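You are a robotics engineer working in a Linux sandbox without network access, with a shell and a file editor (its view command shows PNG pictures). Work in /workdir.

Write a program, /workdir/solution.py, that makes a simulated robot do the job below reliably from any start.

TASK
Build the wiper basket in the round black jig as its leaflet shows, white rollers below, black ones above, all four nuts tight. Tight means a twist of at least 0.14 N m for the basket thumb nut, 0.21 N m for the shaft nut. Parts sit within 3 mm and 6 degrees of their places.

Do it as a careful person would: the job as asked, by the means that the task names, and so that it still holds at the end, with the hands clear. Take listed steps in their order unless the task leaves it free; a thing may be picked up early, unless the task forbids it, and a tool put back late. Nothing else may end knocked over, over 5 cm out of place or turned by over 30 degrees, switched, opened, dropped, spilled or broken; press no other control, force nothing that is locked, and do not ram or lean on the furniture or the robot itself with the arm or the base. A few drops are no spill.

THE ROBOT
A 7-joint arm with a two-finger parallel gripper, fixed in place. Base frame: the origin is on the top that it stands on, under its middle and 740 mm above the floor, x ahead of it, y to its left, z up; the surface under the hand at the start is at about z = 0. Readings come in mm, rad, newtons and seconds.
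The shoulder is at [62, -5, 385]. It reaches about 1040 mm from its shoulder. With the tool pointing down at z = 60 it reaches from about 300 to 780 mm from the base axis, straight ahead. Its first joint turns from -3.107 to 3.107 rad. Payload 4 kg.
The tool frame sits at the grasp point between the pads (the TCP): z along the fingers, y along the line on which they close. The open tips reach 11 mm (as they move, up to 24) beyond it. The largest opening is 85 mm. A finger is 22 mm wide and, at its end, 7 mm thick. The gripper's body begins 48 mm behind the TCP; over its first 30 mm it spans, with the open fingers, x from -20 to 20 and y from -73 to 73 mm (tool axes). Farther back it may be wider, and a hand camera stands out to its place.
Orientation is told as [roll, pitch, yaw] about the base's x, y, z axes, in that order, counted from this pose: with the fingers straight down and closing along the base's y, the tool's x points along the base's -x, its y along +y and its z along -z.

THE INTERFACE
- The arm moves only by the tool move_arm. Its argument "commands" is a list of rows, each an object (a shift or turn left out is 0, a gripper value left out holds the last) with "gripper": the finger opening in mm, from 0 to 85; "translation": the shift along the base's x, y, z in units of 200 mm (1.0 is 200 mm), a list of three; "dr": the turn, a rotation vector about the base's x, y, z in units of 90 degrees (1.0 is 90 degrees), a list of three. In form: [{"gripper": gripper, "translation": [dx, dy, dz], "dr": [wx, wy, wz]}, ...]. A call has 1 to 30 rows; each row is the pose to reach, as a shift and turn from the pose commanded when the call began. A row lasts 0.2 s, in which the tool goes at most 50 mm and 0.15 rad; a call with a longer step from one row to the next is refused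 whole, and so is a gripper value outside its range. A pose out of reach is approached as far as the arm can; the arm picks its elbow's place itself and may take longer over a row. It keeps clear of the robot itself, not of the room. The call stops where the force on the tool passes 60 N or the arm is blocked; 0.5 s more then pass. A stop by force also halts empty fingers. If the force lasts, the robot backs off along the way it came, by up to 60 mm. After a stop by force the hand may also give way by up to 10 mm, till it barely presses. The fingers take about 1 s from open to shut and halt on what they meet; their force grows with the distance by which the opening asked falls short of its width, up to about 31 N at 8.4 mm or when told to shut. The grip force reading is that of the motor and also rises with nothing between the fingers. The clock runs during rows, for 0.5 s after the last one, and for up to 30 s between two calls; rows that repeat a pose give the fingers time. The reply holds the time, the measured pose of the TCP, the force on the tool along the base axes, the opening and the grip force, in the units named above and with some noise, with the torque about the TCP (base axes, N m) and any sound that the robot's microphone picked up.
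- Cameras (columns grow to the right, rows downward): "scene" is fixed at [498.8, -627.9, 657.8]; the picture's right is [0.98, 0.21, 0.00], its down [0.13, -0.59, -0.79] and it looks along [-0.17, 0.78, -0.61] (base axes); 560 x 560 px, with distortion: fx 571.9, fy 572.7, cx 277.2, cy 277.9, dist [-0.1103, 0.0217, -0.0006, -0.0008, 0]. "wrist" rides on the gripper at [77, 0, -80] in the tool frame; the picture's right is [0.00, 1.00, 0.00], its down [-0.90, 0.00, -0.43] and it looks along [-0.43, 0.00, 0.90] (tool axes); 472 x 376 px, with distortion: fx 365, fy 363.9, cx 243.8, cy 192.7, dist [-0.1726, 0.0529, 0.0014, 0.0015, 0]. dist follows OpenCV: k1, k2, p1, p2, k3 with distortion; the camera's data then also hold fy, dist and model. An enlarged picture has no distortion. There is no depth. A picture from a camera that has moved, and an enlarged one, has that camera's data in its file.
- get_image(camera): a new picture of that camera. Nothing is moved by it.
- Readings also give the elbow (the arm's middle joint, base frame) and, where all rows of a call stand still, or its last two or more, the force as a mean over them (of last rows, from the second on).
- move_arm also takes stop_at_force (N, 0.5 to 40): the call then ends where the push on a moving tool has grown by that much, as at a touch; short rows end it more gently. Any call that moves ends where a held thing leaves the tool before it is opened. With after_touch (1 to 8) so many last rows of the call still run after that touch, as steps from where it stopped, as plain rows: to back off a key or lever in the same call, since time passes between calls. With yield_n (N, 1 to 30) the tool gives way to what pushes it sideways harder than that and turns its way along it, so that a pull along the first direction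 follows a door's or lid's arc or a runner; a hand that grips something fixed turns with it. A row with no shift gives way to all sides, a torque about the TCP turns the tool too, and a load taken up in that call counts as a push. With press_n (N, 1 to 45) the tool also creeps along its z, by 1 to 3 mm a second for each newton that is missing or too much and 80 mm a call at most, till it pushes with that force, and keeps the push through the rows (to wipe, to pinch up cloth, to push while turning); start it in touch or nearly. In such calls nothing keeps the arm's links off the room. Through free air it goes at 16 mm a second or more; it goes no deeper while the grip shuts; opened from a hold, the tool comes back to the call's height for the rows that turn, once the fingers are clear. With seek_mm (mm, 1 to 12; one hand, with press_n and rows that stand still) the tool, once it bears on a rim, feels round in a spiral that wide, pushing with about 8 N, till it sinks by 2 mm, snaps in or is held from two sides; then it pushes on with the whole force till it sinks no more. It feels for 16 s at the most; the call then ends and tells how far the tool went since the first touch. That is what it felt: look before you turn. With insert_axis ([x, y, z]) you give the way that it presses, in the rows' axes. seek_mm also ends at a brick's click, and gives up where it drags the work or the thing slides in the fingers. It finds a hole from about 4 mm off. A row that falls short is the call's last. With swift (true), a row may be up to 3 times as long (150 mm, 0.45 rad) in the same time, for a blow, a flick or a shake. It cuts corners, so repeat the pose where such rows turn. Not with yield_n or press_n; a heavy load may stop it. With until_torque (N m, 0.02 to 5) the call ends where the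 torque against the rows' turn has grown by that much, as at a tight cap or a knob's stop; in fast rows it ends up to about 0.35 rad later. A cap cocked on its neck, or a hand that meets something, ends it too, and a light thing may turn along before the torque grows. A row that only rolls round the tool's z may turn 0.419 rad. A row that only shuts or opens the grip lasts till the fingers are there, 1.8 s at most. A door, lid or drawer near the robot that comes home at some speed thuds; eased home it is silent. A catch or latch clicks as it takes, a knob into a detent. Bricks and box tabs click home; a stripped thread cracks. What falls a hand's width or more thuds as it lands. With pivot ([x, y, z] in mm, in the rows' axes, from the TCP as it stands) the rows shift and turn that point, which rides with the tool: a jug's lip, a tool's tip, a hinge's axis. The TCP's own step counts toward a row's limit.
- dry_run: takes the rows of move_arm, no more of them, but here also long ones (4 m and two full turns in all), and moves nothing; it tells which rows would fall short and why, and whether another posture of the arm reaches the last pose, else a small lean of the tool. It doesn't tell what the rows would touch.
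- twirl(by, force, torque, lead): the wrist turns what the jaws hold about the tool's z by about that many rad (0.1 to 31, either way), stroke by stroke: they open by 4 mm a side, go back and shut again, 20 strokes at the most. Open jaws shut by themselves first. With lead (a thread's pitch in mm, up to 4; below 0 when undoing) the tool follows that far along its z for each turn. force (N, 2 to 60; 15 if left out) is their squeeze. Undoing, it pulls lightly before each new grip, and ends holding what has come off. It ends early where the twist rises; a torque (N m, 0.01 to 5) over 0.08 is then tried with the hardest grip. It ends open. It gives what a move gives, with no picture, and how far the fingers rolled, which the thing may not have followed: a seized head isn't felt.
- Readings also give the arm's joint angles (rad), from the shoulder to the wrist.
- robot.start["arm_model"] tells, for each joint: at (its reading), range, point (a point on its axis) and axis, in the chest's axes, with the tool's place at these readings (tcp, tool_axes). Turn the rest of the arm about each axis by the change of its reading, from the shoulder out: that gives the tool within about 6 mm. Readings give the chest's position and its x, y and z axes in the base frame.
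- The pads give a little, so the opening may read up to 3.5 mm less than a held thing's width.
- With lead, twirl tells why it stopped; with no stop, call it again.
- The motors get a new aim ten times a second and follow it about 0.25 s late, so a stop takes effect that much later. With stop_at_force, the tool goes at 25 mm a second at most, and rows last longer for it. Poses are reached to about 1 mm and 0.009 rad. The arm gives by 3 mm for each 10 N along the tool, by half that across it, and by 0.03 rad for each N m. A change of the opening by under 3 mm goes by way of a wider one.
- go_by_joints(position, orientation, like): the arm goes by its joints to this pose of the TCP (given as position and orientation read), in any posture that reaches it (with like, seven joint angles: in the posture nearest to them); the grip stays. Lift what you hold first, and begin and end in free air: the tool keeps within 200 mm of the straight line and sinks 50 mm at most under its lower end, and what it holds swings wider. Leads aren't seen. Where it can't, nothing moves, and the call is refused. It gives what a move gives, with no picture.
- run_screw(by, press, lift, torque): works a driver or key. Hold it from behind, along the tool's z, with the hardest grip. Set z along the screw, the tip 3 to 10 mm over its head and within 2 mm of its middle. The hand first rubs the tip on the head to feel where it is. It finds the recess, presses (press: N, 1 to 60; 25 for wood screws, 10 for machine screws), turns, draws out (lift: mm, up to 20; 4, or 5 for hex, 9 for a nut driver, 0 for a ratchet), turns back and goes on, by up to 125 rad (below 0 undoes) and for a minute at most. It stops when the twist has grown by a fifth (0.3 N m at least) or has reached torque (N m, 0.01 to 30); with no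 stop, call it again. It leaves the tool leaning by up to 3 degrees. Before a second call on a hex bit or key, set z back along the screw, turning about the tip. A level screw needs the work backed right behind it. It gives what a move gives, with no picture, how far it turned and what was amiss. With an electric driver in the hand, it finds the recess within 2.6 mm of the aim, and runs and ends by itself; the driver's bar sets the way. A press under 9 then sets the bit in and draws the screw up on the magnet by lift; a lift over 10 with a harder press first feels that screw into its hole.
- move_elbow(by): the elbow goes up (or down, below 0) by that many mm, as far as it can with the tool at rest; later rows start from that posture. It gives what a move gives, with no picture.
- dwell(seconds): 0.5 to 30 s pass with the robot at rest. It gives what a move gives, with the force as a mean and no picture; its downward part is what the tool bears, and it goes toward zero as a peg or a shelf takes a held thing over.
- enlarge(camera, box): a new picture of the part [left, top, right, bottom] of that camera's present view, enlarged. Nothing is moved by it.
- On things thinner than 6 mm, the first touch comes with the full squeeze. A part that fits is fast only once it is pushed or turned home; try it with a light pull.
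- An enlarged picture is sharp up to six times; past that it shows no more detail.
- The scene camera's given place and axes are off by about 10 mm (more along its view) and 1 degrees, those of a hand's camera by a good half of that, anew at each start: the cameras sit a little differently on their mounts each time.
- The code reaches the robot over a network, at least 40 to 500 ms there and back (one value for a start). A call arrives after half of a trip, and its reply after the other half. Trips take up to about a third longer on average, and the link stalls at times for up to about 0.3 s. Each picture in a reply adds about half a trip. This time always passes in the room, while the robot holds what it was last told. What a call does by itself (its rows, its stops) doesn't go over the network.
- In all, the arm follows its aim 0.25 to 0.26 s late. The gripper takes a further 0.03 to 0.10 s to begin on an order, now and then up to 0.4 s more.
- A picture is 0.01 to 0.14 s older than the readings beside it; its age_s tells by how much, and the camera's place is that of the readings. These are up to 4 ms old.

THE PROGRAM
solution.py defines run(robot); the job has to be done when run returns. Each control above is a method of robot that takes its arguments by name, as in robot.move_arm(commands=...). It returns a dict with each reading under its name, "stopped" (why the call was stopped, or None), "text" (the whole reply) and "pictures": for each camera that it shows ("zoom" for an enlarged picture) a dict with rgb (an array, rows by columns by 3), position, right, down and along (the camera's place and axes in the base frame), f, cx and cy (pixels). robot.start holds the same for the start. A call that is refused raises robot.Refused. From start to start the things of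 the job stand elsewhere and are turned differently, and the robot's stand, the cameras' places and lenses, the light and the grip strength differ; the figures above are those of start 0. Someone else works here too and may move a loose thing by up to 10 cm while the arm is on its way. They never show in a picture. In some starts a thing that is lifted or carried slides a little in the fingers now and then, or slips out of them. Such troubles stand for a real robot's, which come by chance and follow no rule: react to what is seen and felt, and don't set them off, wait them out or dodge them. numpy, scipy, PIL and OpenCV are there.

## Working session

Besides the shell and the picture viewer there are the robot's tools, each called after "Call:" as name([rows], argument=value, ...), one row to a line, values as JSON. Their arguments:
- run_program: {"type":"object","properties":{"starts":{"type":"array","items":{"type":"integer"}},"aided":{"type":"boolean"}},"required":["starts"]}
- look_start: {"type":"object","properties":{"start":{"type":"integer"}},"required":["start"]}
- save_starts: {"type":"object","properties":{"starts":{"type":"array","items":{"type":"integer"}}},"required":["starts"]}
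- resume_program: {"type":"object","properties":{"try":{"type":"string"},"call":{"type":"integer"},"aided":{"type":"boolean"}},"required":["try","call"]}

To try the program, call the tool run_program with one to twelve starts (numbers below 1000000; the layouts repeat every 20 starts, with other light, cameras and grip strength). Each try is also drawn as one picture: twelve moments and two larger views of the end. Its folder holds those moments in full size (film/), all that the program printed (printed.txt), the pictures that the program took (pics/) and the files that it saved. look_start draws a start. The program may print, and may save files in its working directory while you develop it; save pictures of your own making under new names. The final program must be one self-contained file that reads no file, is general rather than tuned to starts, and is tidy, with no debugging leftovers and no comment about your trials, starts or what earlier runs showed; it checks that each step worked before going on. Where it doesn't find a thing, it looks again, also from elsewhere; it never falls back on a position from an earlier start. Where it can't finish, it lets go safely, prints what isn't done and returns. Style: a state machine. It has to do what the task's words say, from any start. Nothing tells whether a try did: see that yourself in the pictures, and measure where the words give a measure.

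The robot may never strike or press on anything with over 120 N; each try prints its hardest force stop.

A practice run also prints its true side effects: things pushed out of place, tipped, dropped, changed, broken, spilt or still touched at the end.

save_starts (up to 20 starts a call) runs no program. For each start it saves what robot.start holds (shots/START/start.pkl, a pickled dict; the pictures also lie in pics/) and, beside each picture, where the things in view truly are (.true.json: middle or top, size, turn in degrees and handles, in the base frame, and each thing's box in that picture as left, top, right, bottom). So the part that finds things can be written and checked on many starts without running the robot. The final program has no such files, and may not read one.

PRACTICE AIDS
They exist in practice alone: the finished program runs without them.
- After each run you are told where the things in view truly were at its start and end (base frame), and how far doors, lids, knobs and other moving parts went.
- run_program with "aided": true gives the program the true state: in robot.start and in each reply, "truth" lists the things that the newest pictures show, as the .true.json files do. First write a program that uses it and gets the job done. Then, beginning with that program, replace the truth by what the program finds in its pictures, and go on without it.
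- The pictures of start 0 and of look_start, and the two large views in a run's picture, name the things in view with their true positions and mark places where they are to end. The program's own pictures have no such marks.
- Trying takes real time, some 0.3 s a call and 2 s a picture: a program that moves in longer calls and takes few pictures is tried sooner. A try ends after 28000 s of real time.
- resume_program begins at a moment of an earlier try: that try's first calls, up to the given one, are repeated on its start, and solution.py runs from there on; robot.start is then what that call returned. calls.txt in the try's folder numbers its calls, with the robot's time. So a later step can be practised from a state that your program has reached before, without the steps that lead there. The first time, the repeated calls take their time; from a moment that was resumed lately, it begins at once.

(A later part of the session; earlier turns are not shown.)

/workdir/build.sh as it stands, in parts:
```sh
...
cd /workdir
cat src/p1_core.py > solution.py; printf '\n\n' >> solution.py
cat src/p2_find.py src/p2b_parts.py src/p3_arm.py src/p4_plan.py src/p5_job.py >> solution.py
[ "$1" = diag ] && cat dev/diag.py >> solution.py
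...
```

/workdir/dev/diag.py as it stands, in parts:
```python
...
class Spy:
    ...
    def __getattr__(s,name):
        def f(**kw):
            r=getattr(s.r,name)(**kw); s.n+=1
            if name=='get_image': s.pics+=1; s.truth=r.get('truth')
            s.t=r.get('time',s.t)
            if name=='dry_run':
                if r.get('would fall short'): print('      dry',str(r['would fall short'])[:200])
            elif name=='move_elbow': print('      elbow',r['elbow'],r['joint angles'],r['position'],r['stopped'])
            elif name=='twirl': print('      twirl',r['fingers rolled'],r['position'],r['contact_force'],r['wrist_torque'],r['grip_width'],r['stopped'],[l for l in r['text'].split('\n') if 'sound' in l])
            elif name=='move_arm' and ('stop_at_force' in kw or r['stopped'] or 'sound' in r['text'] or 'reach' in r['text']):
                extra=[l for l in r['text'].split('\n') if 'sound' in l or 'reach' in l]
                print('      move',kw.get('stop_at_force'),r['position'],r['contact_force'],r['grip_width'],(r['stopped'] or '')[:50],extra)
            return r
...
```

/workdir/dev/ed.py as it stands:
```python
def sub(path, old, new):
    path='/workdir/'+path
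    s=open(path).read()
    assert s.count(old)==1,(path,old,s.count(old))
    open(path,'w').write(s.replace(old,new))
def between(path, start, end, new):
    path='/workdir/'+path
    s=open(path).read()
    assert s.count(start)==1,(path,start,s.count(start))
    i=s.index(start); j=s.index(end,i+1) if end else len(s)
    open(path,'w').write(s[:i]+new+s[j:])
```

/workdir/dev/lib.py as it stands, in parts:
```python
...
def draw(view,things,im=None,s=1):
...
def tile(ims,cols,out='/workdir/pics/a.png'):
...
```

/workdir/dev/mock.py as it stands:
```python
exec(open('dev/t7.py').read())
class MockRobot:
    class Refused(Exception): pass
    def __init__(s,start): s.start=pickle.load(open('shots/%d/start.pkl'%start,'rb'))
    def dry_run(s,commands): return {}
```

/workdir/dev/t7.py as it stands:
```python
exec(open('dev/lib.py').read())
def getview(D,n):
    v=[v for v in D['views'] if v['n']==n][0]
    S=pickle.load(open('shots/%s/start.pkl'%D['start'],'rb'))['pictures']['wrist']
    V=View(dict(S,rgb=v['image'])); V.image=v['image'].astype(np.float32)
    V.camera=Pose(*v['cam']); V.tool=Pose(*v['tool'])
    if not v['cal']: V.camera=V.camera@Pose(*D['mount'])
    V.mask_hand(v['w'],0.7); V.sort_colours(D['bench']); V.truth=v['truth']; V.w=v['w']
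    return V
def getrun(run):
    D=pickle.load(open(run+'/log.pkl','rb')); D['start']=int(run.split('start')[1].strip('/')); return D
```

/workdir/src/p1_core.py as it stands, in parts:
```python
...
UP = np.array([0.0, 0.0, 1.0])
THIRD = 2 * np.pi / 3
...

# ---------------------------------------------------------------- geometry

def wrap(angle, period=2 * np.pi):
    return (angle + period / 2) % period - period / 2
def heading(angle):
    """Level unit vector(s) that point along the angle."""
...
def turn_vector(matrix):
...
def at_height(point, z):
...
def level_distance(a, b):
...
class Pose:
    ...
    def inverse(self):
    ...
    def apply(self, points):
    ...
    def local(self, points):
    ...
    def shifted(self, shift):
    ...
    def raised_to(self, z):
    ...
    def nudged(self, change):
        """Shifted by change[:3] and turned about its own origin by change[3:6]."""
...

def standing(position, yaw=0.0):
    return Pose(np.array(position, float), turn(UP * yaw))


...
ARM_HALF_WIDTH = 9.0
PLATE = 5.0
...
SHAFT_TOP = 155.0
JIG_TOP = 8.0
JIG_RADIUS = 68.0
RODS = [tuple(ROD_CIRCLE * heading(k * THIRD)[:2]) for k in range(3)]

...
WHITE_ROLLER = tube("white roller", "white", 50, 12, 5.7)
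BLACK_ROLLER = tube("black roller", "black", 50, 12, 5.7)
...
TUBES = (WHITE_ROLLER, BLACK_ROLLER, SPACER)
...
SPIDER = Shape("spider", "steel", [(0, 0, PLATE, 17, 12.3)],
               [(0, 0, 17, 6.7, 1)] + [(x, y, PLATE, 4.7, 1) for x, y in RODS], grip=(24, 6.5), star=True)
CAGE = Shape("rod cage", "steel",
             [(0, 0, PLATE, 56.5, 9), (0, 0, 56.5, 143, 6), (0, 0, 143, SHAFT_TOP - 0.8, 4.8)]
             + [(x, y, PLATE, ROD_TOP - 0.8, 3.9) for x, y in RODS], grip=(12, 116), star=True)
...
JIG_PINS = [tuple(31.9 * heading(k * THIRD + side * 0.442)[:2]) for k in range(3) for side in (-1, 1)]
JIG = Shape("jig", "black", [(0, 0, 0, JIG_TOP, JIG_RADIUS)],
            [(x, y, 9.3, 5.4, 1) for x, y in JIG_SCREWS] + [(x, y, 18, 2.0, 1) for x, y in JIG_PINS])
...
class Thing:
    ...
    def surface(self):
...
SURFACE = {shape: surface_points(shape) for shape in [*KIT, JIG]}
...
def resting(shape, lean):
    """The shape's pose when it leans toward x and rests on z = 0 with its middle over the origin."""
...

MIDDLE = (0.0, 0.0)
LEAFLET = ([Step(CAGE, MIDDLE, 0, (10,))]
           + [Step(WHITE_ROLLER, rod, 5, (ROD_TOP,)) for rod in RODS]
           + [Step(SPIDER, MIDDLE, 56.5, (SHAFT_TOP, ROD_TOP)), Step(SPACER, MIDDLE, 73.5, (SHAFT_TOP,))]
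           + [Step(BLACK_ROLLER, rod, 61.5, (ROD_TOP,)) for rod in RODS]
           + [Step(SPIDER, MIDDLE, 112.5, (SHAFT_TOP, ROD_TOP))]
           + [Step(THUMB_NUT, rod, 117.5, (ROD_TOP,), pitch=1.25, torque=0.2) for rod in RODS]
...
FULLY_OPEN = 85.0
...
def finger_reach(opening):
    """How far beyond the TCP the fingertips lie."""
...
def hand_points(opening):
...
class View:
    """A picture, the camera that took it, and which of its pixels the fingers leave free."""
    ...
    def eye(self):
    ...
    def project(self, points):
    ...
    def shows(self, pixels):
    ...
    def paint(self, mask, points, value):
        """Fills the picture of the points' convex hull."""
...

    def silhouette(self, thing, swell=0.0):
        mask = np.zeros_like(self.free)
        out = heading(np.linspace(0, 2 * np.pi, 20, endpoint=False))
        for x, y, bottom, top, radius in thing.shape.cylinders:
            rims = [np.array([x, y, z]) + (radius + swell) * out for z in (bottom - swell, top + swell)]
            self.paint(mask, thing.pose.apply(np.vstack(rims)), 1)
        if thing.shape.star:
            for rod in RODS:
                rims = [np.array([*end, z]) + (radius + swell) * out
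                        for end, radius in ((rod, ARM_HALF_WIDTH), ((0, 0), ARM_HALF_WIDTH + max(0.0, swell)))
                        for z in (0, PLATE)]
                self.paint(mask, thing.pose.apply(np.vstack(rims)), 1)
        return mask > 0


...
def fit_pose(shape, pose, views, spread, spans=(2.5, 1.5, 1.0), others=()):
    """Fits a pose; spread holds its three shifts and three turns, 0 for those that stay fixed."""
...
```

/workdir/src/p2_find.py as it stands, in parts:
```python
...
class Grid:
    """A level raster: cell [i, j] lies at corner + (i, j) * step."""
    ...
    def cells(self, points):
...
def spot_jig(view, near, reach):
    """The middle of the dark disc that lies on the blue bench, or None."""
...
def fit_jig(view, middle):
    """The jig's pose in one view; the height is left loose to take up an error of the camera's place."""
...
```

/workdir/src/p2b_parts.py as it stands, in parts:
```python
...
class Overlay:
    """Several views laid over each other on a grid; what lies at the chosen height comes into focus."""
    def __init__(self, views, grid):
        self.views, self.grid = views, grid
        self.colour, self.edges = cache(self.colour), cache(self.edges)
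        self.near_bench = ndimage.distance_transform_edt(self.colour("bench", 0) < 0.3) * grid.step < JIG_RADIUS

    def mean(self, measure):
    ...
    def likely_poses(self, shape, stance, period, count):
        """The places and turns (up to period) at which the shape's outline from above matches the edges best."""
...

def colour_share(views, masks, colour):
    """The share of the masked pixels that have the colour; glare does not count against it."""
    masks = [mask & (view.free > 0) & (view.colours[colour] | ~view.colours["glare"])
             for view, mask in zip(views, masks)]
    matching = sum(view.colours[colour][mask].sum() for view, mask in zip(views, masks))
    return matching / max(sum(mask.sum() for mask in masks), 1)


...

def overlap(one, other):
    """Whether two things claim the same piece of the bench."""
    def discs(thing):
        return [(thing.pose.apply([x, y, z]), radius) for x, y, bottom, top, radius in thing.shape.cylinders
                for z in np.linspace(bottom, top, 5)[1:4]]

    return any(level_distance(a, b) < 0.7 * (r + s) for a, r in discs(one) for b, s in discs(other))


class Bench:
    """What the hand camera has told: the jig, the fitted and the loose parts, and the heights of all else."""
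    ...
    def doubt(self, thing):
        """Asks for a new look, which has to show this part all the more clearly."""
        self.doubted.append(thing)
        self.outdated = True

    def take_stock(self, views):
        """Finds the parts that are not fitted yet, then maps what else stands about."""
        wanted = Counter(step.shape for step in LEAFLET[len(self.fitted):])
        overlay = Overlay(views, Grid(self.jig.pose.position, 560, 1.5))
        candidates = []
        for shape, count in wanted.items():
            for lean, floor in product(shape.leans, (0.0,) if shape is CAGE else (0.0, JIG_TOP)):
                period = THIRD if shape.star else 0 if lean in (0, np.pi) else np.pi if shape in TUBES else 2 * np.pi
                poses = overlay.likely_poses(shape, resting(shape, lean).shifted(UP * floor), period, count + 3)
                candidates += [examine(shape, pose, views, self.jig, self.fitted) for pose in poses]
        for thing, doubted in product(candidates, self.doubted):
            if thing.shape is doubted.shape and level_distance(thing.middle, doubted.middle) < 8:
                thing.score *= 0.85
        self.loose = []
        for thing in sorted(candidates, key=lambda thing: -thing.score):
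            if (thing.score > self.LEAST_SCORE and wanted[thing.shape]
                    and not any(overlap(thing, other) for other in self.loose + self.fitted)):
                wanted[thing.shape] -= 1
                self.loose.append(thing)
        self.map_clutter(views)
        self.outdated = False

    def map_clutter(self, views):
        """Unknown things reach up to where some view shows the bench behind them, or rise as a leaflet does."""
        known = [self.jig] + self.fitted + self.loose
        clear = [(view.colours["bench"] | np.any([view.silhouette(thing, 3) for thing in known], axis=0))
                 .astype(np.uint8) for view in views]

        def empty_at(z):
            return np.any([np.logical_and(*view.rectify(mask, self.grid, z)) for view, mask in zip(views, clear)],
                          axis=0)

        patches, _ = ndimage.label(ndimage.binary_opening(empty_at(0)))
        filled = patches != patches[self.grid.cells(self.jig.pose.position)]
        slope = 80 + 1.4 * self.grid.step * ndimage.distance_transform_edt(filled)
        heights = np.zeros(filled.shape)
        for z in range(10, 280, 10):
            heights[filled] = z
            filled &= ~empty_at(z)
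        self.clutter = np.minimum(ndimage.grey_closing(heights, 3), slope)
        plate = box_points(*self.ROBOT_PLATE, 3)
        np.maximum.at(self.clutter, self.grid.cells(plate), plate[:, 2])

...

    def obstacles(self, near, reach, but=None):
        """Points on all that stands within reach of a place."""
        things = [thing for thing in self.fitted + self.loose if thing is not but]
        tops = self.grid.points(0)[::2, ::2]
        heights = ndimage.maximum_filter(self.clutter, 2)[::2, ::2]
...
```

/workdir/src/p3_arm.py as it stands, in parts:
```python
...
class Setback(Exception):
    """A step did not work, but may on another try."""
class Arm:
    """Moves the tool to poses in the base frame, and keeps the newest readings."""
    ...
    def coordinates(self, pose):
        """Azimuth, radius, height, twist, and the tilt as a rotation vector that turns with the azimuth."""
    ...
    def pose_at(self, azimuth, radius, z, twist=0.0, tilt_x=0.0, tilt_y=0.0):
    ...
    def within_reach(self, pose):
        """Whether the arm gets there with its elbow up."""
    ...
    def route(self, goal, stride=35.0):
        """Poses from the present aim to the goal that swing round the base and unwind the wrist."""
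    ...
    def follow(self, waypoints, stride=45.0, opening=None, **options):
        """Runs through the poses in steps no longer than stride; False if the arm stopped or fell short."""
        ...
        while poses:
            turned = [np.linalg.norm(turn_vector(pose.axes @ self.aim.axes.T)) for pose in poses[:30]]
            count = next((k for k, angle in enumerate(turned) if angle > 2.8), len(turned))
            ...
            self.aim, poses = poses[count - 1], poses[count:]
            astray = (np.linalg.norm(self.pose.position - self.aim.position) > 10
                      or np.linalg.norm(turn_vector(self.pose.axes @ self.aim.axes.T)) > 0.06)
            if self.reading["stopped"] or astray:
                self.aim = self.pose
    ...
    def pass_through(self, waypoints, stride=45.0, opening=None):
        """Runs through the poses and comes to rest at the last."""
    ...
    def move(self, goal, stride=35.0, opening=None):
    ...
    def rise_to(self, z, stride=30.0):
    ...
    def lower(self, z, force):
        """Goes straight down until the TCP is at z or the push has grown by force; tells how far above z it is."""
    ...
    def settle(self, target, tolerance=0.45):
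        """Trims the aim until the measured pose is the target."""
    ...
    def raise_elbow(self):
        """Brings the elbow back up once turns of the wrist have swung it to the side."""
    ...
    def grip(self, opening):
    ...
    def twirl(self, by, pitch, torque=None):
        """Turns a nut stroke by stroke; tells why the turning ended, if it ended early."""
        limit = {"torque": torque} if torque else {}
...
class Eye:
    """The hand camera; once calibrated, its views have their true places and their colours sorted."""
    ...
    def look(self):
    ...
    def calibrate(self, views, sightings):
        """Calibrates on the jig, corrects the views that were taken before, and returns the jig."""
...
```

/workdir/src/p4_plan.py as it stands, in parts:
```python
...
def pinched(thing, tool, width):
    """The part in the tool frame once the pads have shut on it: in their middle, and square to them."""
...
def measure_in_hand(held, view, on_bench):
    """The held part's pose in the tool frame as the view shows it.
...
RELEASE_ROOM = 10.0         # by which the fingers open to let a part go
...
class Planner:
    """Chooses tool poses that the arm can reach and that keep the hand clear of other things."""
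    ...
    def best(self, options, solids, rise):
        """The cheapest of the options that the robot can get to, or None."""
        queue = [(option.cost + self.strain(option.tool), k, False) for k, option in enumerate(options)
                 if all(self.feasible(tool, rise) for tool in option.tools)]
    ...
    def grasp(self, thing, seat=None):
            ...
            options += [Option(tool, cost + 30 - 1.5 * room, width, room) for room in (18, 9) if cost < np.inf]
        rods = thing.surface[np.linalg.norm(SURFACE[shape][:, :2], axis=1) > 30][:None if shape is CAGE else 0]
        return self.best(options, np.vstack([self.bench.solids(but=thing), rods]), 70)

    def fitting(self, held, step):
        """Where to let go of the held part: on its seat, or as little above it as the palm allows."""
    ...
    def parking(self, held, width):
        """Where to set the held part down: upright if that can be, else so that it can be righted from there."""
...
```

```bash
cd /workdir; cat > /tmp/e2.py <<'EOF'
exec(open('/workdir/dev/ed.py').read())
P='src/p1_core.py'
sub(P,"""def standing(position, yaw=0.0):""","""def angle_between(one, other):
    return np.linalg.norm(turn_vector(one.axes @ other.axes.T))


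def standing(position, yaw=0.0):""")
P='src/p2b_parts.py'
sub(P,"""* grid.step < JIG_RADIUS
""","""* grid.step < 85
""")
between(P,"def colour_share(","def overlap(",'''def colour_share(views, masks, colour, excused):
    """The share of the masked pixels that have the colour; glare and excused pixels do not count against it."""
    matching = total = 0
    for view, mask, excuse in zip(views, masks, excused):
        counted = mask & (view.free > 0) & (view.colours[colour] | ~(view.colours["glare"] | excuse))
        matching, total = matching + view.colours[colour][counted].sum(), total + counted.sum()
    return (matching + 5) / (total + 10)


def examine(shape, pose, views, jig, others, askew=False):
    """Fits a loose part near the pose; its score tells how well edges and colours bear it out.

    A part that may lie askew on other things is given more freedom in height and tilt.
    """
    middle = Thing(shape, pose).middle
    views = [view for view in views if view.shows(view.project(middle))]
    views = sorted(views, key=lambda view: np.linalg.norm(view.eye - middle))[:4]
    if askew:
        thing = fit_pose(shape, pose, views, (2, 2, 3, 0.12, 0.12, 0.08), (5, 3, 2, 1.2), others)
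    else:
        tilt = 0.04 if shape in TUBES and len(views) > 1 else 0.005
        thing = fit_pose(shape, pose, views, (2, 2, 0.2, tilt, tilt, 0.05), (3, 2, 1.2), others)
    near = [other for other in others if level_distance(other.middle, middle) < 120]
    covered = [view.silhouettes(near, 1) for view in views]
    inside = colour_share(views, [view.silhouettes([thing], -1.5) for view in views], shape.colour, covered)
    thing.score *= min(inside / (0.35 if shape is CAGE else 0.8), 1.0) * (1.0 if len(views) > 1 else 0.85)
    if askew or not thing.upright:
        around = [view.silhouettes([thing], 8) & ~view.silhouettes([thing], 3) for view in views]
        known = [mask | view.silhouettes([jig], 1) for view, mask in zip(views, covered)]
        thing.score *= 0.9 * min(colour_share(views, around, "bench", known) / 0.5, 1.0)
    return thing


''')
between(P,"    def take_stock(","    def map_clutter(",'''    def candidates(self, overlay, shape, count, askew=False):
        """Where parts of the shape might rest: on the bench or the jig, or askew on whatever else there is."""
        floors = [0.0] if shape is CAGE else [0.0, JIG_TOP]
        if askew:
            floors = [4.0, JIG_TOP + PLATE, 22.0]
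            floors += [thing.pose.position[2] + PLATE for thing in self.fitted if thing.shape is SPIDER]
        for lean, floor in product(shape.leans + shape.tipped, floors):
            period = THIRD if shape.star else 0 if lean in (0, np.pi) else np.pi if shape in TUBES else 2 * np.pi
            for pose in overlay.likely_poses(shape, resting(shape, lean).shifted(UP * floor), period, count):
                yield examine(shape, pose, overlay.views, self.jig, self.fitted, askew)

    def take_stock(self, views, sought=None):
        """Finds the parts that are not fitted yet, the sought kind more thoroughly, then maps all else."""
        def rank(thing):
            doubts = sum(thing.shape is other.shape and level_distance(thing.middle, other.middle) < 8
                         for other in self.doubted)
            return thing.score * 0.85 ** doubts * (0.85 if thing in askew else 1.0)

        wanted = Counter(step.shape for step in LEAFLET[len(self.fitted):])
        overlay = Overlay(views, Grid(self.jig.pose.position, 560, 1.5))
        level = [thing for shape, count in wanted.items() for thing in self.candidates(overlay, shape, count + 3)]
        askew = list(self.candidates(overlay, sought, wanted[sought] + 3, askew=True)) if sought else []
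        self.loose = []
        for thing in sorted(level + askew, key=rank, reverse=True):
            if (thing.score > self.LEAST_SCORE and wanted[thing.shape]
                    and not any(overlap(thing, other) for other in self.loose + self.fitted)):
                wanted[thing.shape] -= 1
                self.loose.append(thing)
        self.map_clutter(views)
        self.outdated = False

''')
sub(P,"""        clear = [(view.colours["bench"] | np.any([view.silhouette(thing, 3) for thing in known], axis=0))
                 .astype(np.uint8) for view in views]
""","""        clear = [(view.colours["bench"] | view.silhouettes(known, 3)).astype(np.uint8) for view in views]
""")
between(P,"    def obstacles(",None,'''    def solids(self, but=None):
        """Points on all the things whose shape is known."""
        pins = self.jig.pose.apply([(*pin, z) for pin in JIG_PINS for z in (12, 15, 18)])
        return np.vstack([pins] + [thing.surface for thing in [self.jig] + self.fitted + self.loose if thing is not but])

    def clutter_points(self, places):
        """Points on the unknown things round about the places."""
        tops = self.grid.points(0)[::2, ::2]
        heights = ndimage.maximum_filter(self.clutter, 2)[::2, ::2]
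        foot = ndimage.minimum_filter(heights, 3)
        points = np.vstack([(tops + (heights - drop)[..., None] * UP)[heights - drop > foot - (drop == 0) * (foot > 0)]
                            for drop in range(0, 270, 12)])
        return points[((points > np.min(places, axis=0) - 300) & (points < np.max(places, axis=0) + 300)).all(1)]


''')
P='src/p1_core.py'
between(P,"    def silhouette(","\n\n# ------",'''    def silhouettes(self, things, swell):
        """The pixels that the things cover if they are grown by swell."""
        mask = np.zeros_like(self.free)
        out = heading(np.linspace(0, 2 * np.pi, 20, endpoint=False))
        for thing in things:
            pieces = [([(x, y)], (bottom - swell, top + swell), radius)
                      for x, y, bottom, top, radius in thing.shape.cylinders]
            pieces += [([MIDDLE, rod], (0, PLATE), ARM_HALF_WIDTH) for rod in RODS if thing.shape.star]
            for ends, heights, radius in pieces:
                rims = [np.array([*end, z]) + (radius + swell) * out for end, z in product(ends, heights)]
                self.paint(mask, thing.pose.apply(np.vstack(rims)), 1)
        return mask > 0
''')
sub(P,"""MIDDLE = (0.0, 0.0)
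""","")
sub(P,"""RODS = [tuple""","""MIDDLE = (0.0, 0.0)
RODS = [tuple""")
sub('src/p4_plan.py',"""        queue = [(option.cost""","""        if not options:
            return None
        queue = [(option.cost""")
sub('src/p4_plan.py',"""        rods = thing.surface[np.linalg.norm(SURFACE[shape][:, :2], axis=1) > 30][:None if shape is CAGE else 0]
""","""        rods = thing.surface[(np.linalg.norm(SURFACE[shape][:, :2], axis=1) > 30) & (shape is CAGE)]
""")
P='src/p3_arm.py'
sub(P,"""[np.linalg.norm(turn_vector(pose.axes @ self.aim.axes.T)) for pose in poses[:30]]""","""[angle_between(pose, self.aim) for pose in poses[:30]]""")
sub(P,"""            astray = (np.linalg.norm(self.pose.position - self.aim.position) > 10
                      or np.linalg.norm(turn_vector(self.pose.axes @ self.aim.axes.T)) > 0.06)
""","""            astray = (np.linalg.norm(self.pose.position - self.aim.position) > 10
                      or angle_between(self.pose, self.aim) > 0.06)
""")
sub(P,'''        """Turns a nut stroke by stroke; tells why the turning ended, if it ended early."""''','''        """Turns a nut stroke by stroke; tells how far along its thread that was, and why it ended if early."""''')
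sub(P,"""        return self.reading["stopped"] or \"\"""","""        return abs(self.reading["fingers rolled"]) / (2 * np.pi) * pitch, self.reading["stopped"] or \"\"""")
EOF
python3 /tmp/e2.py
cat > src/p5_job.py <<'EOF'
# ---------------------------------------------------------------- the job

class State(Enum):
    LOCATE_JIG = auto()
    SURVEY = auto()
    CHOOSE = auto()
    APPROACH = auto()
    GRASP = auto()
    JUDGE_GRIP = auto()
    SET_DOWN = auto()
    ALIGN = auto()
    INSERT = auto()
    TIGHTEN = auto()
    CONFIRM = auto()
    TAKE_OFF = auto()
    RECOVER = auto()
    GIVE_UP = auto()
    WITHDRAW = auto()
    DONE = auto()


class Job:
    """The state machine. Each state is the method of its name; it returns the next state or raises Setback."""
    SURVEY_HEIGHT = 330.0
    MOST_SETBACKS = 16          # these three hold for one step of the leaflet
    MOST_PICKS = 18
    MOST_SURVEYS = 9

    def __init__(self, robot):
        self.robot = robot
        self.arm = Arm(robot)
        self.eye = Eye(robot, self.arm)
        self.bench = self.planner = None
        self.target = None      # the loose part that the hand is after
        self.held = None        # the part between the fingers, in the tool frame
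        self.width = 0.0        # of that part between the pads
        self.park = False       # whether it has to be set down on the bench rather than fitted
        self.plan = None
        self.tries = Counter()

    def run(self):
        state = State.LOCATE_JIG
        while state is not State.DONE:
            try:
                state = getattr(self, state.name.lower())()
            except (Setback, self.robot.Refused, ValueError) as setback:
                print(f"{state.name.lower()}: {setback}")
                self.tries["setback"] += 1
                if state in (State.GIVE_UP, State.WITHDRAW):
                    state = State.WITHDRAW if state is State.GIVE_UP else State.DONE
                else:
                    state = State.RECOVER if self.tries["setback"] < self.MOST_SETBACKS else State.GIVE_UP
        undone = [step.shape.name for step in self.steps_left]
        print("Not done: " + ", ".join(undone) if undone else "The basket is built and all four nuts are tight.")

    @property
    def steps_left(self):
        return LEAFLET[len(self.bench.fitted) if self.bench else 0:]

    @property
    def step(self):
        return self.steps_left[0]

    # ------------------------------------------------------------ shared moves

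    def lifted(self, poses, opening=None):
        """The poses, each raised as far as the hand and what it holds need to clear all things below."""
        skyline, body = self.bench.skyline(), hand_points(max(self.arm.opening, opening or 0))
        if self.held:
            body = np.vstack([body, self.held.surface[::5]])
        return [pose.shifted(UP * max((skyline[self.bench.grid.cells(points)] - points[:, 2]).max(), 0))
                for pose in poses for points in [pose.apply(body)]]

    def travel(self, goal, opening=None):
        """Goes to the goal over all that is in the way; a held part is carried no higher than need be."""
        arm = self.arm
        way = [arm.aim] + arm.route(goal, 25.0 if self.held else 35.0)
        if self.held:
            way[1:-1] = [pose.raised_to(min(arm.aim.position[2], goal.position[2])) for pose in way[1:-1]]
        z = np.array([pose.position[2] for pose in self.lifted(way, opening)])
        z = np.minimum(np.maximum.accumulate(z), np.maximum.accumulate(z[::-1])[::-1])
        way = [pose.raised_to(height) for pose, height in zip(way, ndimage.maximum_filter1d(z, 3))]
        arm.pass_through(way[:1] + way + [goal], 30.0 if self.held else 45.0, opening)

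    def look_from(self, pose, opening=FULLY_OPEN):
        if self.bench:
            self.travel(self.lifted([pose], opening)[0], opening)
        else:
            self.arm.rise_to(pose.position[2])
            self.arm.move(pose, opening=opening)
        if self.arm.twist(pose) < 0.5 and opening == FULLY_OPEN:
            self.arm.raise_elbow()
        return self.eye.look()

    def look_round(self, jig, round_number):
        """Views of the bench near the base and farther out; each round stands a little elsewhere."""
        arm = self.arm
        spread = 1.0 + 0.2 * (round_number % 3)
        middle = arm.azimuth(jig) + 0.2 * (round_number % 2)
        radius = 400 + 50 * (round_number % 2)
        stations = [(offset, radius, 0.17) for offset in (-0.9, -0.45, 0, 0.45, 0.9)]
        stations += [(offset, 460, 0.85 - 0.15 * (round_number % 2)) for offset in (0.5, 0.15, -0.2, -0.55)]
        azimuths = np.clip([middle + spread * offset for offset, _, _ in stations], -1.6, 1.5)
        return [self.look_from(arm.pose_at(azimuth, radius, self.SURVEY_HEIGHT, tilt_y=-tilt))
                for azimuth, (_, radius, tilt) in zip(azimuths, stations)]

    def over(self, point, z, twist=0.0):
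        radius = np.clip(level_distance(point, self.arm.shoulder), 270, 640)
        return self.arm.pose_at(self.arm.azimuth(point), radius, z, twist)

    def look_closely(self, thing, tool):
        """The loose part's pose as seen from just behind the tool pose, or else from other sides."""
        others = [other for other in self.bench.fitted + self.bench.loose if other is not thing]
        opening = min(thing.shape.grip[0] + 40, FULLY_OPEN - 1)
        close_by = tool.shifted(UP * 20 - 90 * tool.axes[:, 2])
        stations = [close_by] + [self.over(thing.middle, close_by.position[2] + 40, twist) for twist in (-1.3, 1.3)]
        for station in self.lifted(stations, opening):
            if self.arm.within_reach(station):
                seen = examine(thing.shape, thing.pose, [self.look_from(station, opening)], self.bench.jig, others)
                if seen.score > max(0.55 * thing.score, 0.3):
                    return seen.pose
        self.bench.doubt(thing)
        raise Setback(f"the {thing.shape.name} is not where it was")

    @property
    def slipped(self):
        return self.held is not None and self.arm.opening < self.width - 6

    def check_grip(self):
        if self.slipped:
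            raise Setback(f"the {self.held.shape.name} has slipped out of the fingers")

    def look_at_held(self, on_bench=False):
        self.check_grip()
        view = self.eye.look()
        self.held = measure_in_hand(self.held, view, on_bench)
        return view

    def let_go(self):
        """Opens the fingers a little and draws the hand up off the part."""
        self.held = None
        self.arm.grip(self.width + RELEASE_ROOM)
        self.arm.rise_to(self.arm.pose.position[2] + 30, stride=12.0)

    def tool_for(self, height):
        """The tool pose that puts the held part's foot at this height on its way to the seat."""
        seat, part = self.bench.seat(self.step), self.plan.part
        if self.held.shape.star:
            part = standing(part.position, seat.yaw + THIRD * round((part.yaw - seat.yaw) / THIRD))
        return Pose(seat.position + UP * (height - self.step.seat), part.axes) @ self.held.pose.inverse()

    def held_height(self):
        return self.bench.cage.local((self.arm.pose @ self.held.pose).position)[2]

    def lower_held(self, height, force):
        """Lowers the held part's foot to the height; tells how far above it the foot is."""
        return self.arm.lower(self.arm.pose.position[2] + height - self.held_height(), force)

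    def step_done(self, pose):
        print(f"fitted: {self.step.shape.name}")
        self.bench.fitted.append(Thing(self.step.shape, pose))
        self.planner.failed.clear()
        self.tries.clear()
        return State.CHOOSE

    # ------------------------------------------------------------ states

    def locate_jig(self):
        """Finds the jig, calibrates the hand camera on it and takes stock of the parts."""
        arm, attempt = self.arm, self.tries["setback"]
        if attempt:
            view = self.look_from(arm.pose_at((-0.6, 0.3, 1.2)[attempt % 3], 420, self.SURVEY_HEIGHT, tilt_y=-0.45))
            view = View(self.robot.get_image(camera="scene")["pictures"]["scene"]) if attempt < 3 else view
        else:
            view = View(self.robot.start["pictures"]["scene"])
        middle = spot_jig(view, arm.shoulder + 250 * heading(0.0), 650)
        sightings = []
        for z, twist in ((self.SURVEY_HEIGHT, 0), (185, -1.3), (185, 0), (185, 1.3)):
            if middle is not None:
                view = self.look_from(self.over(middle, z, twist))
                middle = spot_jig(view, middle, 60)
            if middle is None:
                raise Setback("the jig is not in view")
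            sightings.append((view, fit_jig(view, middle)))
        arm.rise_to(self.SURVEY_HEIGHT)
        views = [view for view, _ in sightings] + self.look_round(middle, 0)
        self.bench = Bench(self.eye.calibrate(views, sightings))
        self.planner = Planner(arm, self.bench)
        self.bench.take_stock(views)
        return State.CHOOSE

    def survey(self):
        """Looks for the loose parts anew."""
        if self.tries["survey"] == self.MOST_SURVEYS:
            print(f"no {self.step.shape.name} is to be had")
            return State.GIVE_UP
        jig, round_number = self.bench.jig.pose.position, self.tries["survey"]
        self.tries["survey"] += 1
        views = self.look_round(jig, round_number)
        views += [self.look_from(self.over(jig, 260, twist + 0.3 * (round_number % 3 - 1))) for twist in (-1.8, 0, 1.8)]
        self.bench.take_stock(views, self.step.shape)
        return State.CHOOSE

    def choose(self):
        """Chooses the next part; what stands on the jig or lies beside it is cleared away before the cage goes in."""
        if not self.steps_left:
            return State.WITHDRAW
        bench, jig = self.bench, self.bench.jig.pose.position
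        in_the_way = [thing for thing in bench.loose if not bench.fitted and thing.shape is not CAGE
                      and np.linalg.norm((thing.surface - jig)[:, :2], axis=1).min()
                      < JIG_RADIUS + (-5 if thing.upright else 50)]
        choice = in_the_way or [thing for thing in bench.loose if thing.shape is self.step.shape]
        if bench.outdated or not choice:
            return State.SURVEY
        self.park = bool(in_the_way)
        self.target = min(choice, key=lambda thing: level_distance(thing.middle, jig) + 500 * (not thing.upright)
                          + 600 * bench.doubts(thing))
        return State.APPROACH if self.tries["pick"] < self.MOST_PICKS else State.GIVE_UP

    def approach(self):
        """Looks at the part from close by, since it may have been moved."""
        thing, bench = self.target, self.bench
        seat = None if self.park or self.step.pitch else bench.seat(self.step).position
        self.plan = self.planner.grasp(thing, seat)
        if self.plan is None:
            bench.doubt(thing)
            raise Setback(f"the {thing.shape.name} cannot be gripped where it is")
        thing.pose = self.look_closely(thing, self.plan.tool)
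        self.plan = self.planner.grasp(thing, seat) or self.plan
        return State.GRASP

    def grasp(self):
        arm, thing, plan = self.arm, self.target, self.plan
        self.tries["pick"] += 1
        z = plan.tool.position[2]
        clear = z + 45 if thing.shape is CAGE else max(thing.surface[:, 2].max() + 30, z + 25)
        self.travel(plan.tool.raised_to(clear), plan.opening)
        if plan.room < 15:
            arm.settle(plan.tool.raised_to(clear), 1.0)
        if arm.lower(z, 8) > 4:
            self.bench.doubt(thing)
            raise Setback(f"the hand met something on its way down to the {thing.shape.name}")
        arm.settle(plan.tool, 1.0)
        arm.grip(0)
        found = arm.opening
        if abs(found - plan.width) > 4:
            arm.grip(min(max(plan.opening, found + RELEASE_ROOM), FULLY_OPEN))
            self.bench.doubt(thing)
            raise Setback(f"the fingers shut to {found:.0f} mm, not on the {thing.shape.name}")
        self.held, self.width = pinched(thing, arm.pose, plan.width), plan.width
        self.bench.loose.remove(thing)
        self.look_at_held(on_bench=True)
        arm.rise_to(z + 25, stride=8.0)
        return State.JUDGE_GRIP

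    def judge_grip(self):
        """Tells whether the part can be fitted as it sits in the fingers."""
        self.check_grip()
        slant = np.pi - self.held.pose.lean
        suitable = slant < (0.05 if self.step.pitch else 0.4) or self.held.shape is CAGE
        self.plan = self.planner.fitting(self.held, self.step) if suitable and not self.park else None
        return State.ALIGN if self.plan else State.SET_DOWN

    def set_down(self):
        """Sets the part down on a free spot, to be gripped anew when its turn comes."""
        arm, bench, shape = self.arm, self.bench, self.held.shape
        plan = self.plan = self.planner.parking(self.held, self.width)
        if plan is None:
            raise Setback(f"there is no room to set the {shape.name} down")
        self.travel(plan.tool.shifted(UP * 35))
        self.look_at_held()
        tool = plan.part @ self.held.pose.inverse()
        arm.move(tool.shifted(UP * 18), 10.0)
        arm.settle(tool.shifted(UP * 18), 2.0)
        if arm.lower(tool.position[2] - 3, 3) > 14:
            np.maximum.at(bench.clutter, bench.grid.cells(Thing(shape, plan.part).surface), 30)
            raise Setback("something lies on the spot")
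        self.check_grip()
        place = at_height((arm.pose @ self.held.pose).position, plan.part.position[2])
        bench.loose.append(Thing(shape, Pose(place, plan.part.axes), 0.6))
        self.let_go()
        return State.CHOOSE

    def align(self):
        """Brings the part over its rod and measures both in one picture, so that the camera's errors cancel."""
        arm, bench, step = self.arm, self.bench, self.step
        self.travel(self.tool_for(step.gates[0] + 32))
        view = self.look_at_held()
        if bench.fitted:
            others = bench.fitted[1:] + [Thing(self.held.shape, view.tool @ self.held.pose)]
            cage = fit_pose(CAGE, bench.cage, [view], (0.6, 0.6, 0, 0, 0, 0.01), (1.5, 1.0, 0.8), others)
            if cage.score > 0.35:
                bench.fitted[0] = cage
        target = self.tool_for(step.gates[0] + 4)
        misses = self.tries["miss"]
        if misses > 2:
            target = target.nudged(np.r_[(0.5 + 0.1 * misses) * heading(2.4 * misses),
                                         0, 0, 0.015 * step.shape.star * (-1) ** misses])
        arm.move(target, 10.0)
        arm.settle(target)
        self.check_grip()
        return State.INSERT

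    def insert(self):
        """Lowers the part over its rod, by feel; a nut only sinks in as far as the start of its thread."""
        step = self.step
        if step.pitch:
            self.lower_held(step.gates[0] - 7, 5)
            self.look_at_held()
        else:
            depth = self.bench.cage.local(self.plan.part.position)[2]
            for force in (6, 9, 12):
                if self.lower_held(depth, force) < 3:
                    break
            self.check_grip()
        if self.held_height() > step.gates[-1] - (1.5 if step.pitch else 5.0):
            self.tries["miss"] += 1
            self.park = self.tries["miss"] % 2 == 0
            raise Setback(f"the {step.shape.name} stopped {self.held_height() - step.seat:.0f} mm above its seat")
        if step.pitch:
            return State.TIGHTEN
        self.let_go()
        return State.CONFIRM

    def tighten(self):
        """Runs the nut down; it is tight if the wrist feels the torque after the whole length of the thread."""
        arm, step, self.held = self.arm, self.step, None
        run, ending = 0.0, ""
        for _ in range(7):
            further, ending = arm.twirl(31, step.pitch, step.torque)
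            run += further
            if "torque asked for" in ending or "on nothing" in ending:
                break
        arm.grip(self.width + RELEASE_ROOM + 4)
        if "torque asked for" not in ending or run < step.gates[0] - step.seat - 5.5:
            print(f"the {step.shape.name} is not tight after {run:.1f} mm of thread")
            return State.CONFIRM
        arm.rise_to(arm.pose.position[2] + 70, stride=15.0)
        arm.move(self.over(arm.pose.position, arm.aim.position[2]))
        arm.raise_elbow()
        return self.step_done(self.bench.seat(step))

    def confirm(self):
        """Looks from two sides whether the part is on its rod, and down on its seat."""
        arm, bench, step = self.arm, self.bench, self.step
        seat = bench.seat(step)
        arm.rise_to(max(seat.position[2] + step.shape.height + 85, JIG_TOP + SHAFT_TOP + 45))
        views = [self.eye.look()]
        twist = -0.9 if abs(wrap(arm.coordinates(arm.aim)[3] + 0.9)) > 1.0 else 0.9
        arm.move(self.over(seat.position, arm.aim.position[2] + 10, twist))
        arm.raise_elbow()
        views.append(self.eye.look())
        fits = [fit_pose(step.shape, seat.shifted(UP * above), views, (0.6, 0.6, 1.0, 0.005, 0.005, 0.01),
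                         (1.5, 1.0, 1.0), bench.fitted) for above in np.arange(0, step.gates[0] - step.seat + 1, 4.0)]
        part = max(fits, key=lambda thing: thing.score + 0.1 * (thing is fits[0]))
        above = part.pose.position[2] - seat.position[2]
        if part.score < 0.35:
            bench.outdated = True
            raise Setback(f"the {step.shape.name} is not on its rod")
        if above > 3 or step.pitch:
            print(f"the {step.shape.name} sits {above:.0f} mm above its seat")
            self.target = part
            return State.TAKE_OFF
        return self.step_done(standing(at_height(part.pose.position, seat.position[2]), part.pose.yaw))

    def take_off(self):
        """Takes a part that did not reach its seat off its rod again."""
        arm, step, thing = self.arm, self.step, self.target
        self.tries["miss"] += 1
        self.park = bool(step.pitch)
        if not step.pitch:
            self.bench.loose.append(thing)
            return State.APPROACH
        width, tips = step.shape.grip
        tool = self.over(thing.pose.position, thing.pose.position[2] + tips + finger_reach(width))
        self.travel(tool.shifted(UP * 30), width + RELEASE_ROOM)
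        arm.lower(tool.position[2], 6)
        arm.settle(tool)
        for _ in range(5):
            if arm.twirl(-31, step.pitch)[1]:
                break
        arm.grip(0)
        self.held, self.width = pinched(thing, tool, width), width
        arm.rise_to(arm.pose.position[2] + 25, stride=5.0)
        return State.JUDGE_GRIP

    def recover(self):
        """Draws the hand straight up and goes on from what it holds."""
        arm, bench = self.arm, self.bench
        if bench is None:
            return State.LOCATE_JIG
        if not self.steps_left:
            return State.WITHDRAW
        fell_on_rod = self.slipped and level_distance(arm.pose.position, bench.seat(self.step).position) < 8
        if self.slipped:
            print(f"the {self.held.shape.name} has fallen")
            self.held, bench.outdated = None, True
            arm.grip(self.width + RELEASE_ROOM)
        elif self.plan:
            self.planner.failed.append(self.plan.tool)
        self.plan = None
        arm.follow(self.lifted([arm.aim]), 12.0)
        arm.raise_elbow()
        if self.held:
            self.look_at_held()
            return State.JUDGE_GRIP
        return State.CONFIRM if fell_on_rod and not self.park else State.CHOOSE

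    def give_up(self):
        """Puts down what is still held: on a free spot, or else on whatever is below it."""
        if self.held and not self.slipped:
            try:
                self.set_down()
            except (Setback, self.robot.Refused, ValueError):
                self.arm.lower(self.arm.pose.position[2] - (self.arm.pose.apply(self.held.surface))[:, 2].min(), 3)
        if self.held:
            self.let_go()
        return State.WITHDRAW

    def withdraw(self):
        if self.bench:
            self.travel(self.over(self.bench.jig.pose.position, self.SURVEY_HEIGHT))
        return State.DONE


def run(robot):
    Job(robot).run()
EOF
cat > /tmp/e3.py <<'EOF'
exec(open('/workdir/dev/ed.py').read())
P='src/p2b_parts.py'
sub(P,"""            doubts = sum(thing.shape is other.shape and level_distance(thing.middle, other.middle) < 8
                         for other in self.doubted)
            return thing.score * 0.85 ** doubts * (0.85 if thing in askew else 1.0)
""","""            return thing.score * 0.85 ** (self.doubts(thing) + (thing in askew))
""")
sub(P,'''        """Asks for a new look, which has to show this part all the more clearly."""
        self.doubted.append(thing)
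        self.outdated = True
''','''        """Asks for a new look, in which others are preferred to this part."""
        self.doubted.append(thing)
        self.outdated = True

    def doubts(self, thing):
        return sum(thing.shape is other.shape and level_distance(thing.middle, other.middle) < 8
                   for other in self.doubted)
''')
EOF
python3 /tmp/e3.py; ./build.sh
cat > dev/t10.py <<'EOF'
exec(open('dev/mock.py').read())
D=getrun('runs/016_start1')
def show(job,p):
    if p is None: print('   none'); return
    print('   plan',job.arm.coordinates(p.tool).round(2),'cost %.0f w %.0f room %.0f'%(p.cost,p.width,p.room), 'lean %.2f'%p.part.lean if p.part else '')
for first in (48,59,70):
    V=[getview(D,n) for n in range(first,first+11)]
    job=Job(MockRobot(1)); b=job.bench=Bench(Thing(JIG,Pose(*D['jig']))); job.planner=Planner(job.arm,b)
    b.fitted=[Thing(CAGE,b.cage)]
    for s in LEAFLET[1:3]: b.fitted.append(Thing(s.shape,b.seat(s)))
    t0=time.time(); b.take_stock(V,WHITE_ROLLER); print('stock',time.time()-t0)
    print(' | '.join('%s %.2f %s%s'%(x.shape.name[:7],x.score,x.middle.round().astype(int),' lean%.2f'%x.pose.lean if x.pose.lean>.06 else '') for x in b.loose))
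for t in [x for x in b.loose if not x.upright]:
    for k in range(4):
        print(t.shape.name,t.middle,t.pose.axes[:,2])
        t0=time.time(); p=job.planner.grasp(t,None); show(job,p); 
        b.loose.remove(t); held=pinched(t,p.tool,p.width); job.arm.reading=dict(job.arm.reading,position=p.tool.position); job.arm.aim=p.tool
        t1=time.time(); q=job.planner.parking(held,p.width); show(job,q); print('   times',t1-t0,time.time()-t1)
        t=Thing(t.shape,q.part); b.loose.append(t)
        if t.upright: break
EOF
python3 dev/t10.py
```

```text
1681 solution.py
stock 48.62607741355896
spreade 0.91 [647  38   6] | black r 0.90 [430   0  25] | spider 0.90 [678 340   9] | thumb n 0.89 [510  71   8] | thumb n 0.88 [352 220   8] | spacer  0.88 [387 175  20] | spider 0.88 [712 130   8] | thumb n 0.87 [422 212   8] | black r 0.81 [422  98  25] | shaft n 0.77 [353 -42  13] | white r 0.57 [587 284  12] lean1.56 | black r 0.50 [625 116  12] lean1.58
stock 41.26998686790466
spider 0.91 [678 340   8] | spacer  0.91 [387 175  19] | spreade 0.89 [647  38   6] | spider 0.88 [712 130   8] | black r 0.88 [430   0  25] | thumb n 0.86 [422 212   8] | thumb n 0.86 [352 220   8] | black r 0.84 [422  98  25] | thumb n 0.82 [510  71   8] | shaft n 0.78 [353 -42  13] | white r 0.55 [587 284  12] lean1.57 | black r 0.54 [625 116  12] lean1.58
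stock 46.07458758354187
black r 0.90 [430   0  25] | spacer  0.89 [387 175  19] | spider 0.89 [678 340   8] | black r 0.88 [422  98  25] | spreade 0.87 [647  38   6] | thumb n 0.87 [510  71   8] | thumb n 0.87 [422 211   8] | spider 0.86 [712 130   8] | thumb n 0.82 [353 220   8] | shaft n 0.81 [353 -42  13] | black r 0.55 [625 116  12] lean1.57 | white r 0.53 [587 284  12] lean1.56
black roller [624.505 116.104  12.011] [-0.89   0.456  0.002]
   plan [  0.2  579.81  27.71  -0.67   0.19   0.23] cost 214 w 24 room 18 
   plan [  0.6  523.87  27.7    0.97  -0.25   0.17] cost 450 w 24 room 10 lean 1.57
   times 1.9474115371704102 1.014596939086914
black roller [492.648 290.967  12.   ] [0. 1. 0.]
   plan [  0.61 527.1   26.96   0.96  -0.59   0.41] cost 14 w 24 room 18 
   plan [  0.61 513.2   35.25  -0.09  -0.08  -0.85] cost -55 w 24 room 10 lean 0.00
   times 0.7788217067718506 0.9800245761871338
white roller [587.266 284.127  12.323] [0.337 0.942 0.013]
   plan [  0.5  600.24  27.76   0.73  -0.08   0.09] cost 205 w 24 room 18 
   plan [  0.59 607.98  27.41   1.5   -0.13   0.01] cost 426 w 24 room 10 lean 1.57
   times 1.1102290153503418 0.9236729145050049
white roller [564.648 338.967  12.   ] [-0.5    0.866  0.   ]
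   plan [  0.61 608.68  26.48  -1.66  -0.78   0.07] cost 11 w 24 room 18 
   plan [  0.58 617.33  35.93  -1.37   0.77   0.16] cost -54 w 24 room 10 lean 0.00
   times 0.6559543609619141 0.9691636562347412
```

```bash
cd /workdir; cat > dev/t11.py <<'EOF'
exec(open('dev/mock.py').read())
import cProfile,pstats
D=getrun('runs/016_start1')
V=[getview(D,n) for n in range(48,59)]
job=Job(MockRobot(1)); b=job.bench=Bench(Thing(JIG,Pose(*D['jig']))); job.planner=Planner(job.arm,b)
b.fitted=[Thing(CAGE,b.cage)]
for s in LEAFLET[1:3]: b.fitted.append(Thing(s.shape,b.seat(s)))
allc=[]
oc=b.candidates
def c2(o,shape,count,askew=False):
    for t in oc(o,shape,count,askew): t.askew=askew; allc.append(t); yield t
b.candidates=c2
cProfile.run('b.take_stock(V,BLACK_ROLLER)','/tmp/prof')
pstats.Stats('/tmp/prof').sort_stats('cumtime').print_stats(18)
for t in sorted(allc,key=lambda t:-t.score):
    if t.score>0.25 and (t.askew or not any(overlap(t,o) for o in b.loose)): print(t.shape.name,'%.2f'%t.score,t.middle.round(),'%.2f'%t.pose.lean,t.askew,'OVER' if any(overlap(t,o) for o in b.loose+b.fitted) else '')
ims=[]
for t in [x for x in b.loose if not x.upright]:
    vs=sorted([v for v in V if v.shows(v.project(t.middle))],key=lambda v:np.linalg.norm(v.eye-t.middle))[:4]
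    for v in vs:
        im=draw(v,[t],s=4); c=(v.project(t.middle)*4).astype(int); ims.append(im[max(c[1]-150,0):c[1]+150,max(c[0]-150,0):c[0]+150])
tile(ims,4)
EOF
python3 dev/t11.py | cut -c1-150
```

```text
Mon Dec 21 22:12:00 2026    /tmp/prof

         2737540 function calls (2737391 primitive calls) in 50.679 seconds

   Ordered by: cumulative time
   List reduced from 287 to 18 due to restriction <18>

   ncalls  tottime  percall  cumtime  percall filename:lineno(function)
        1    0.000    0.000   50.682   50.682 {built-in method builtins.exec}
        1    0.000    0.000   50.682   50.682 <string>:1(<module>)
        1    0.001    0.001   50.682   50.682 /workdir/src/p2b_parts.py:151(take_stock)
      198    0.001    0.000   49.616    0.251 /workdir/dev/t11.py:10(c2)
      198    0.005    0.000   49.615    0.251 /workdir/src/p2b_parts.py:140(candidates)
       38    0.517    0.014   32.698    0.860 /workdir/src/p2b_parts.py:38(likely_poses)
      724    2.744    0.004   27.038    0.037 {built-in method builtins.sum}
    26900    5.949    0.000   24.295    0.001 /workdir/src/p2b_parts.py:55(<genexpr>)
      190    0.054    0.000   16.909    0.089 /workdir/src/p2b_parts.py:76(examine)
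      190    0.016    0.000   14.847    0.078 /workdir/src/p1_core.py:536(fit_pose)
      190    0.446    0.002   14.814    0.078 /workdir/src/p1_core.py:504(fit_edges)
       44    0.979    0.022   11.356    0.258 /workdir/src/p2b_parts.py:16(mean)
     1332    0.869    0.001   10.580    0.008 /workdir/src/p1_core.py:471(find_edges)
    26366   10.453    0.000   10.453    0.000 {method 'take' of 'numpy.ndarray' objects}
       15    0.024    0.002    7.893    0.526 /workdir/src/p2b_parts.py:26(edges)
      165    2.404    0.015    7.169    0.043 /workdir/src/p2b_parts.py:28(measure)
      792    0.179    0.000    6.277    0.008 /workdir/src/p1_core.py:395(rectify)
     5535    4.691    0.001    4.691    0.001 {remap}


black roller 0.81 [430.   0.  25.] 0.01 True OVER
black roller 0.73 [422.  98.  25.] 0.01 True OVER
spider 0.56 [544. 163.  16.] 0.00 False OVER
black roller 0.52 [625. 116.  11.] 1.57 True OVER
black roller 0.41 [622. 115.  22.] 1.66 True OVER
thumb nut 0.41 [ 658. -293.    8.] 0.00 False 
thumb nut 0.40 [ 655. -289.   16.] 0.00 False 
white roller 0.40 [ 650. -196.   25.] 0.03 False 
shaft nut 0.35 [211. 537.  21.] 0.00 False 
white roller 0.33 [ 213. -301.   20.] 1.57 False 
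black roller 0.31 [618. 106.  15.] 1.66 True OVER
black roller 0.30 [ 174. -254.   34.] 1.62 True 
black roller 0.30 [ 157. -250.   14.] 1.63 True 
white roller 0.29 [ 208. -302.   12.] 1.57 False 
black roller 0.28 [ 161. -253.   12.] 1.57 False 
white roller 0.26 [ 211. -182.   33.] 0.02 False 
```

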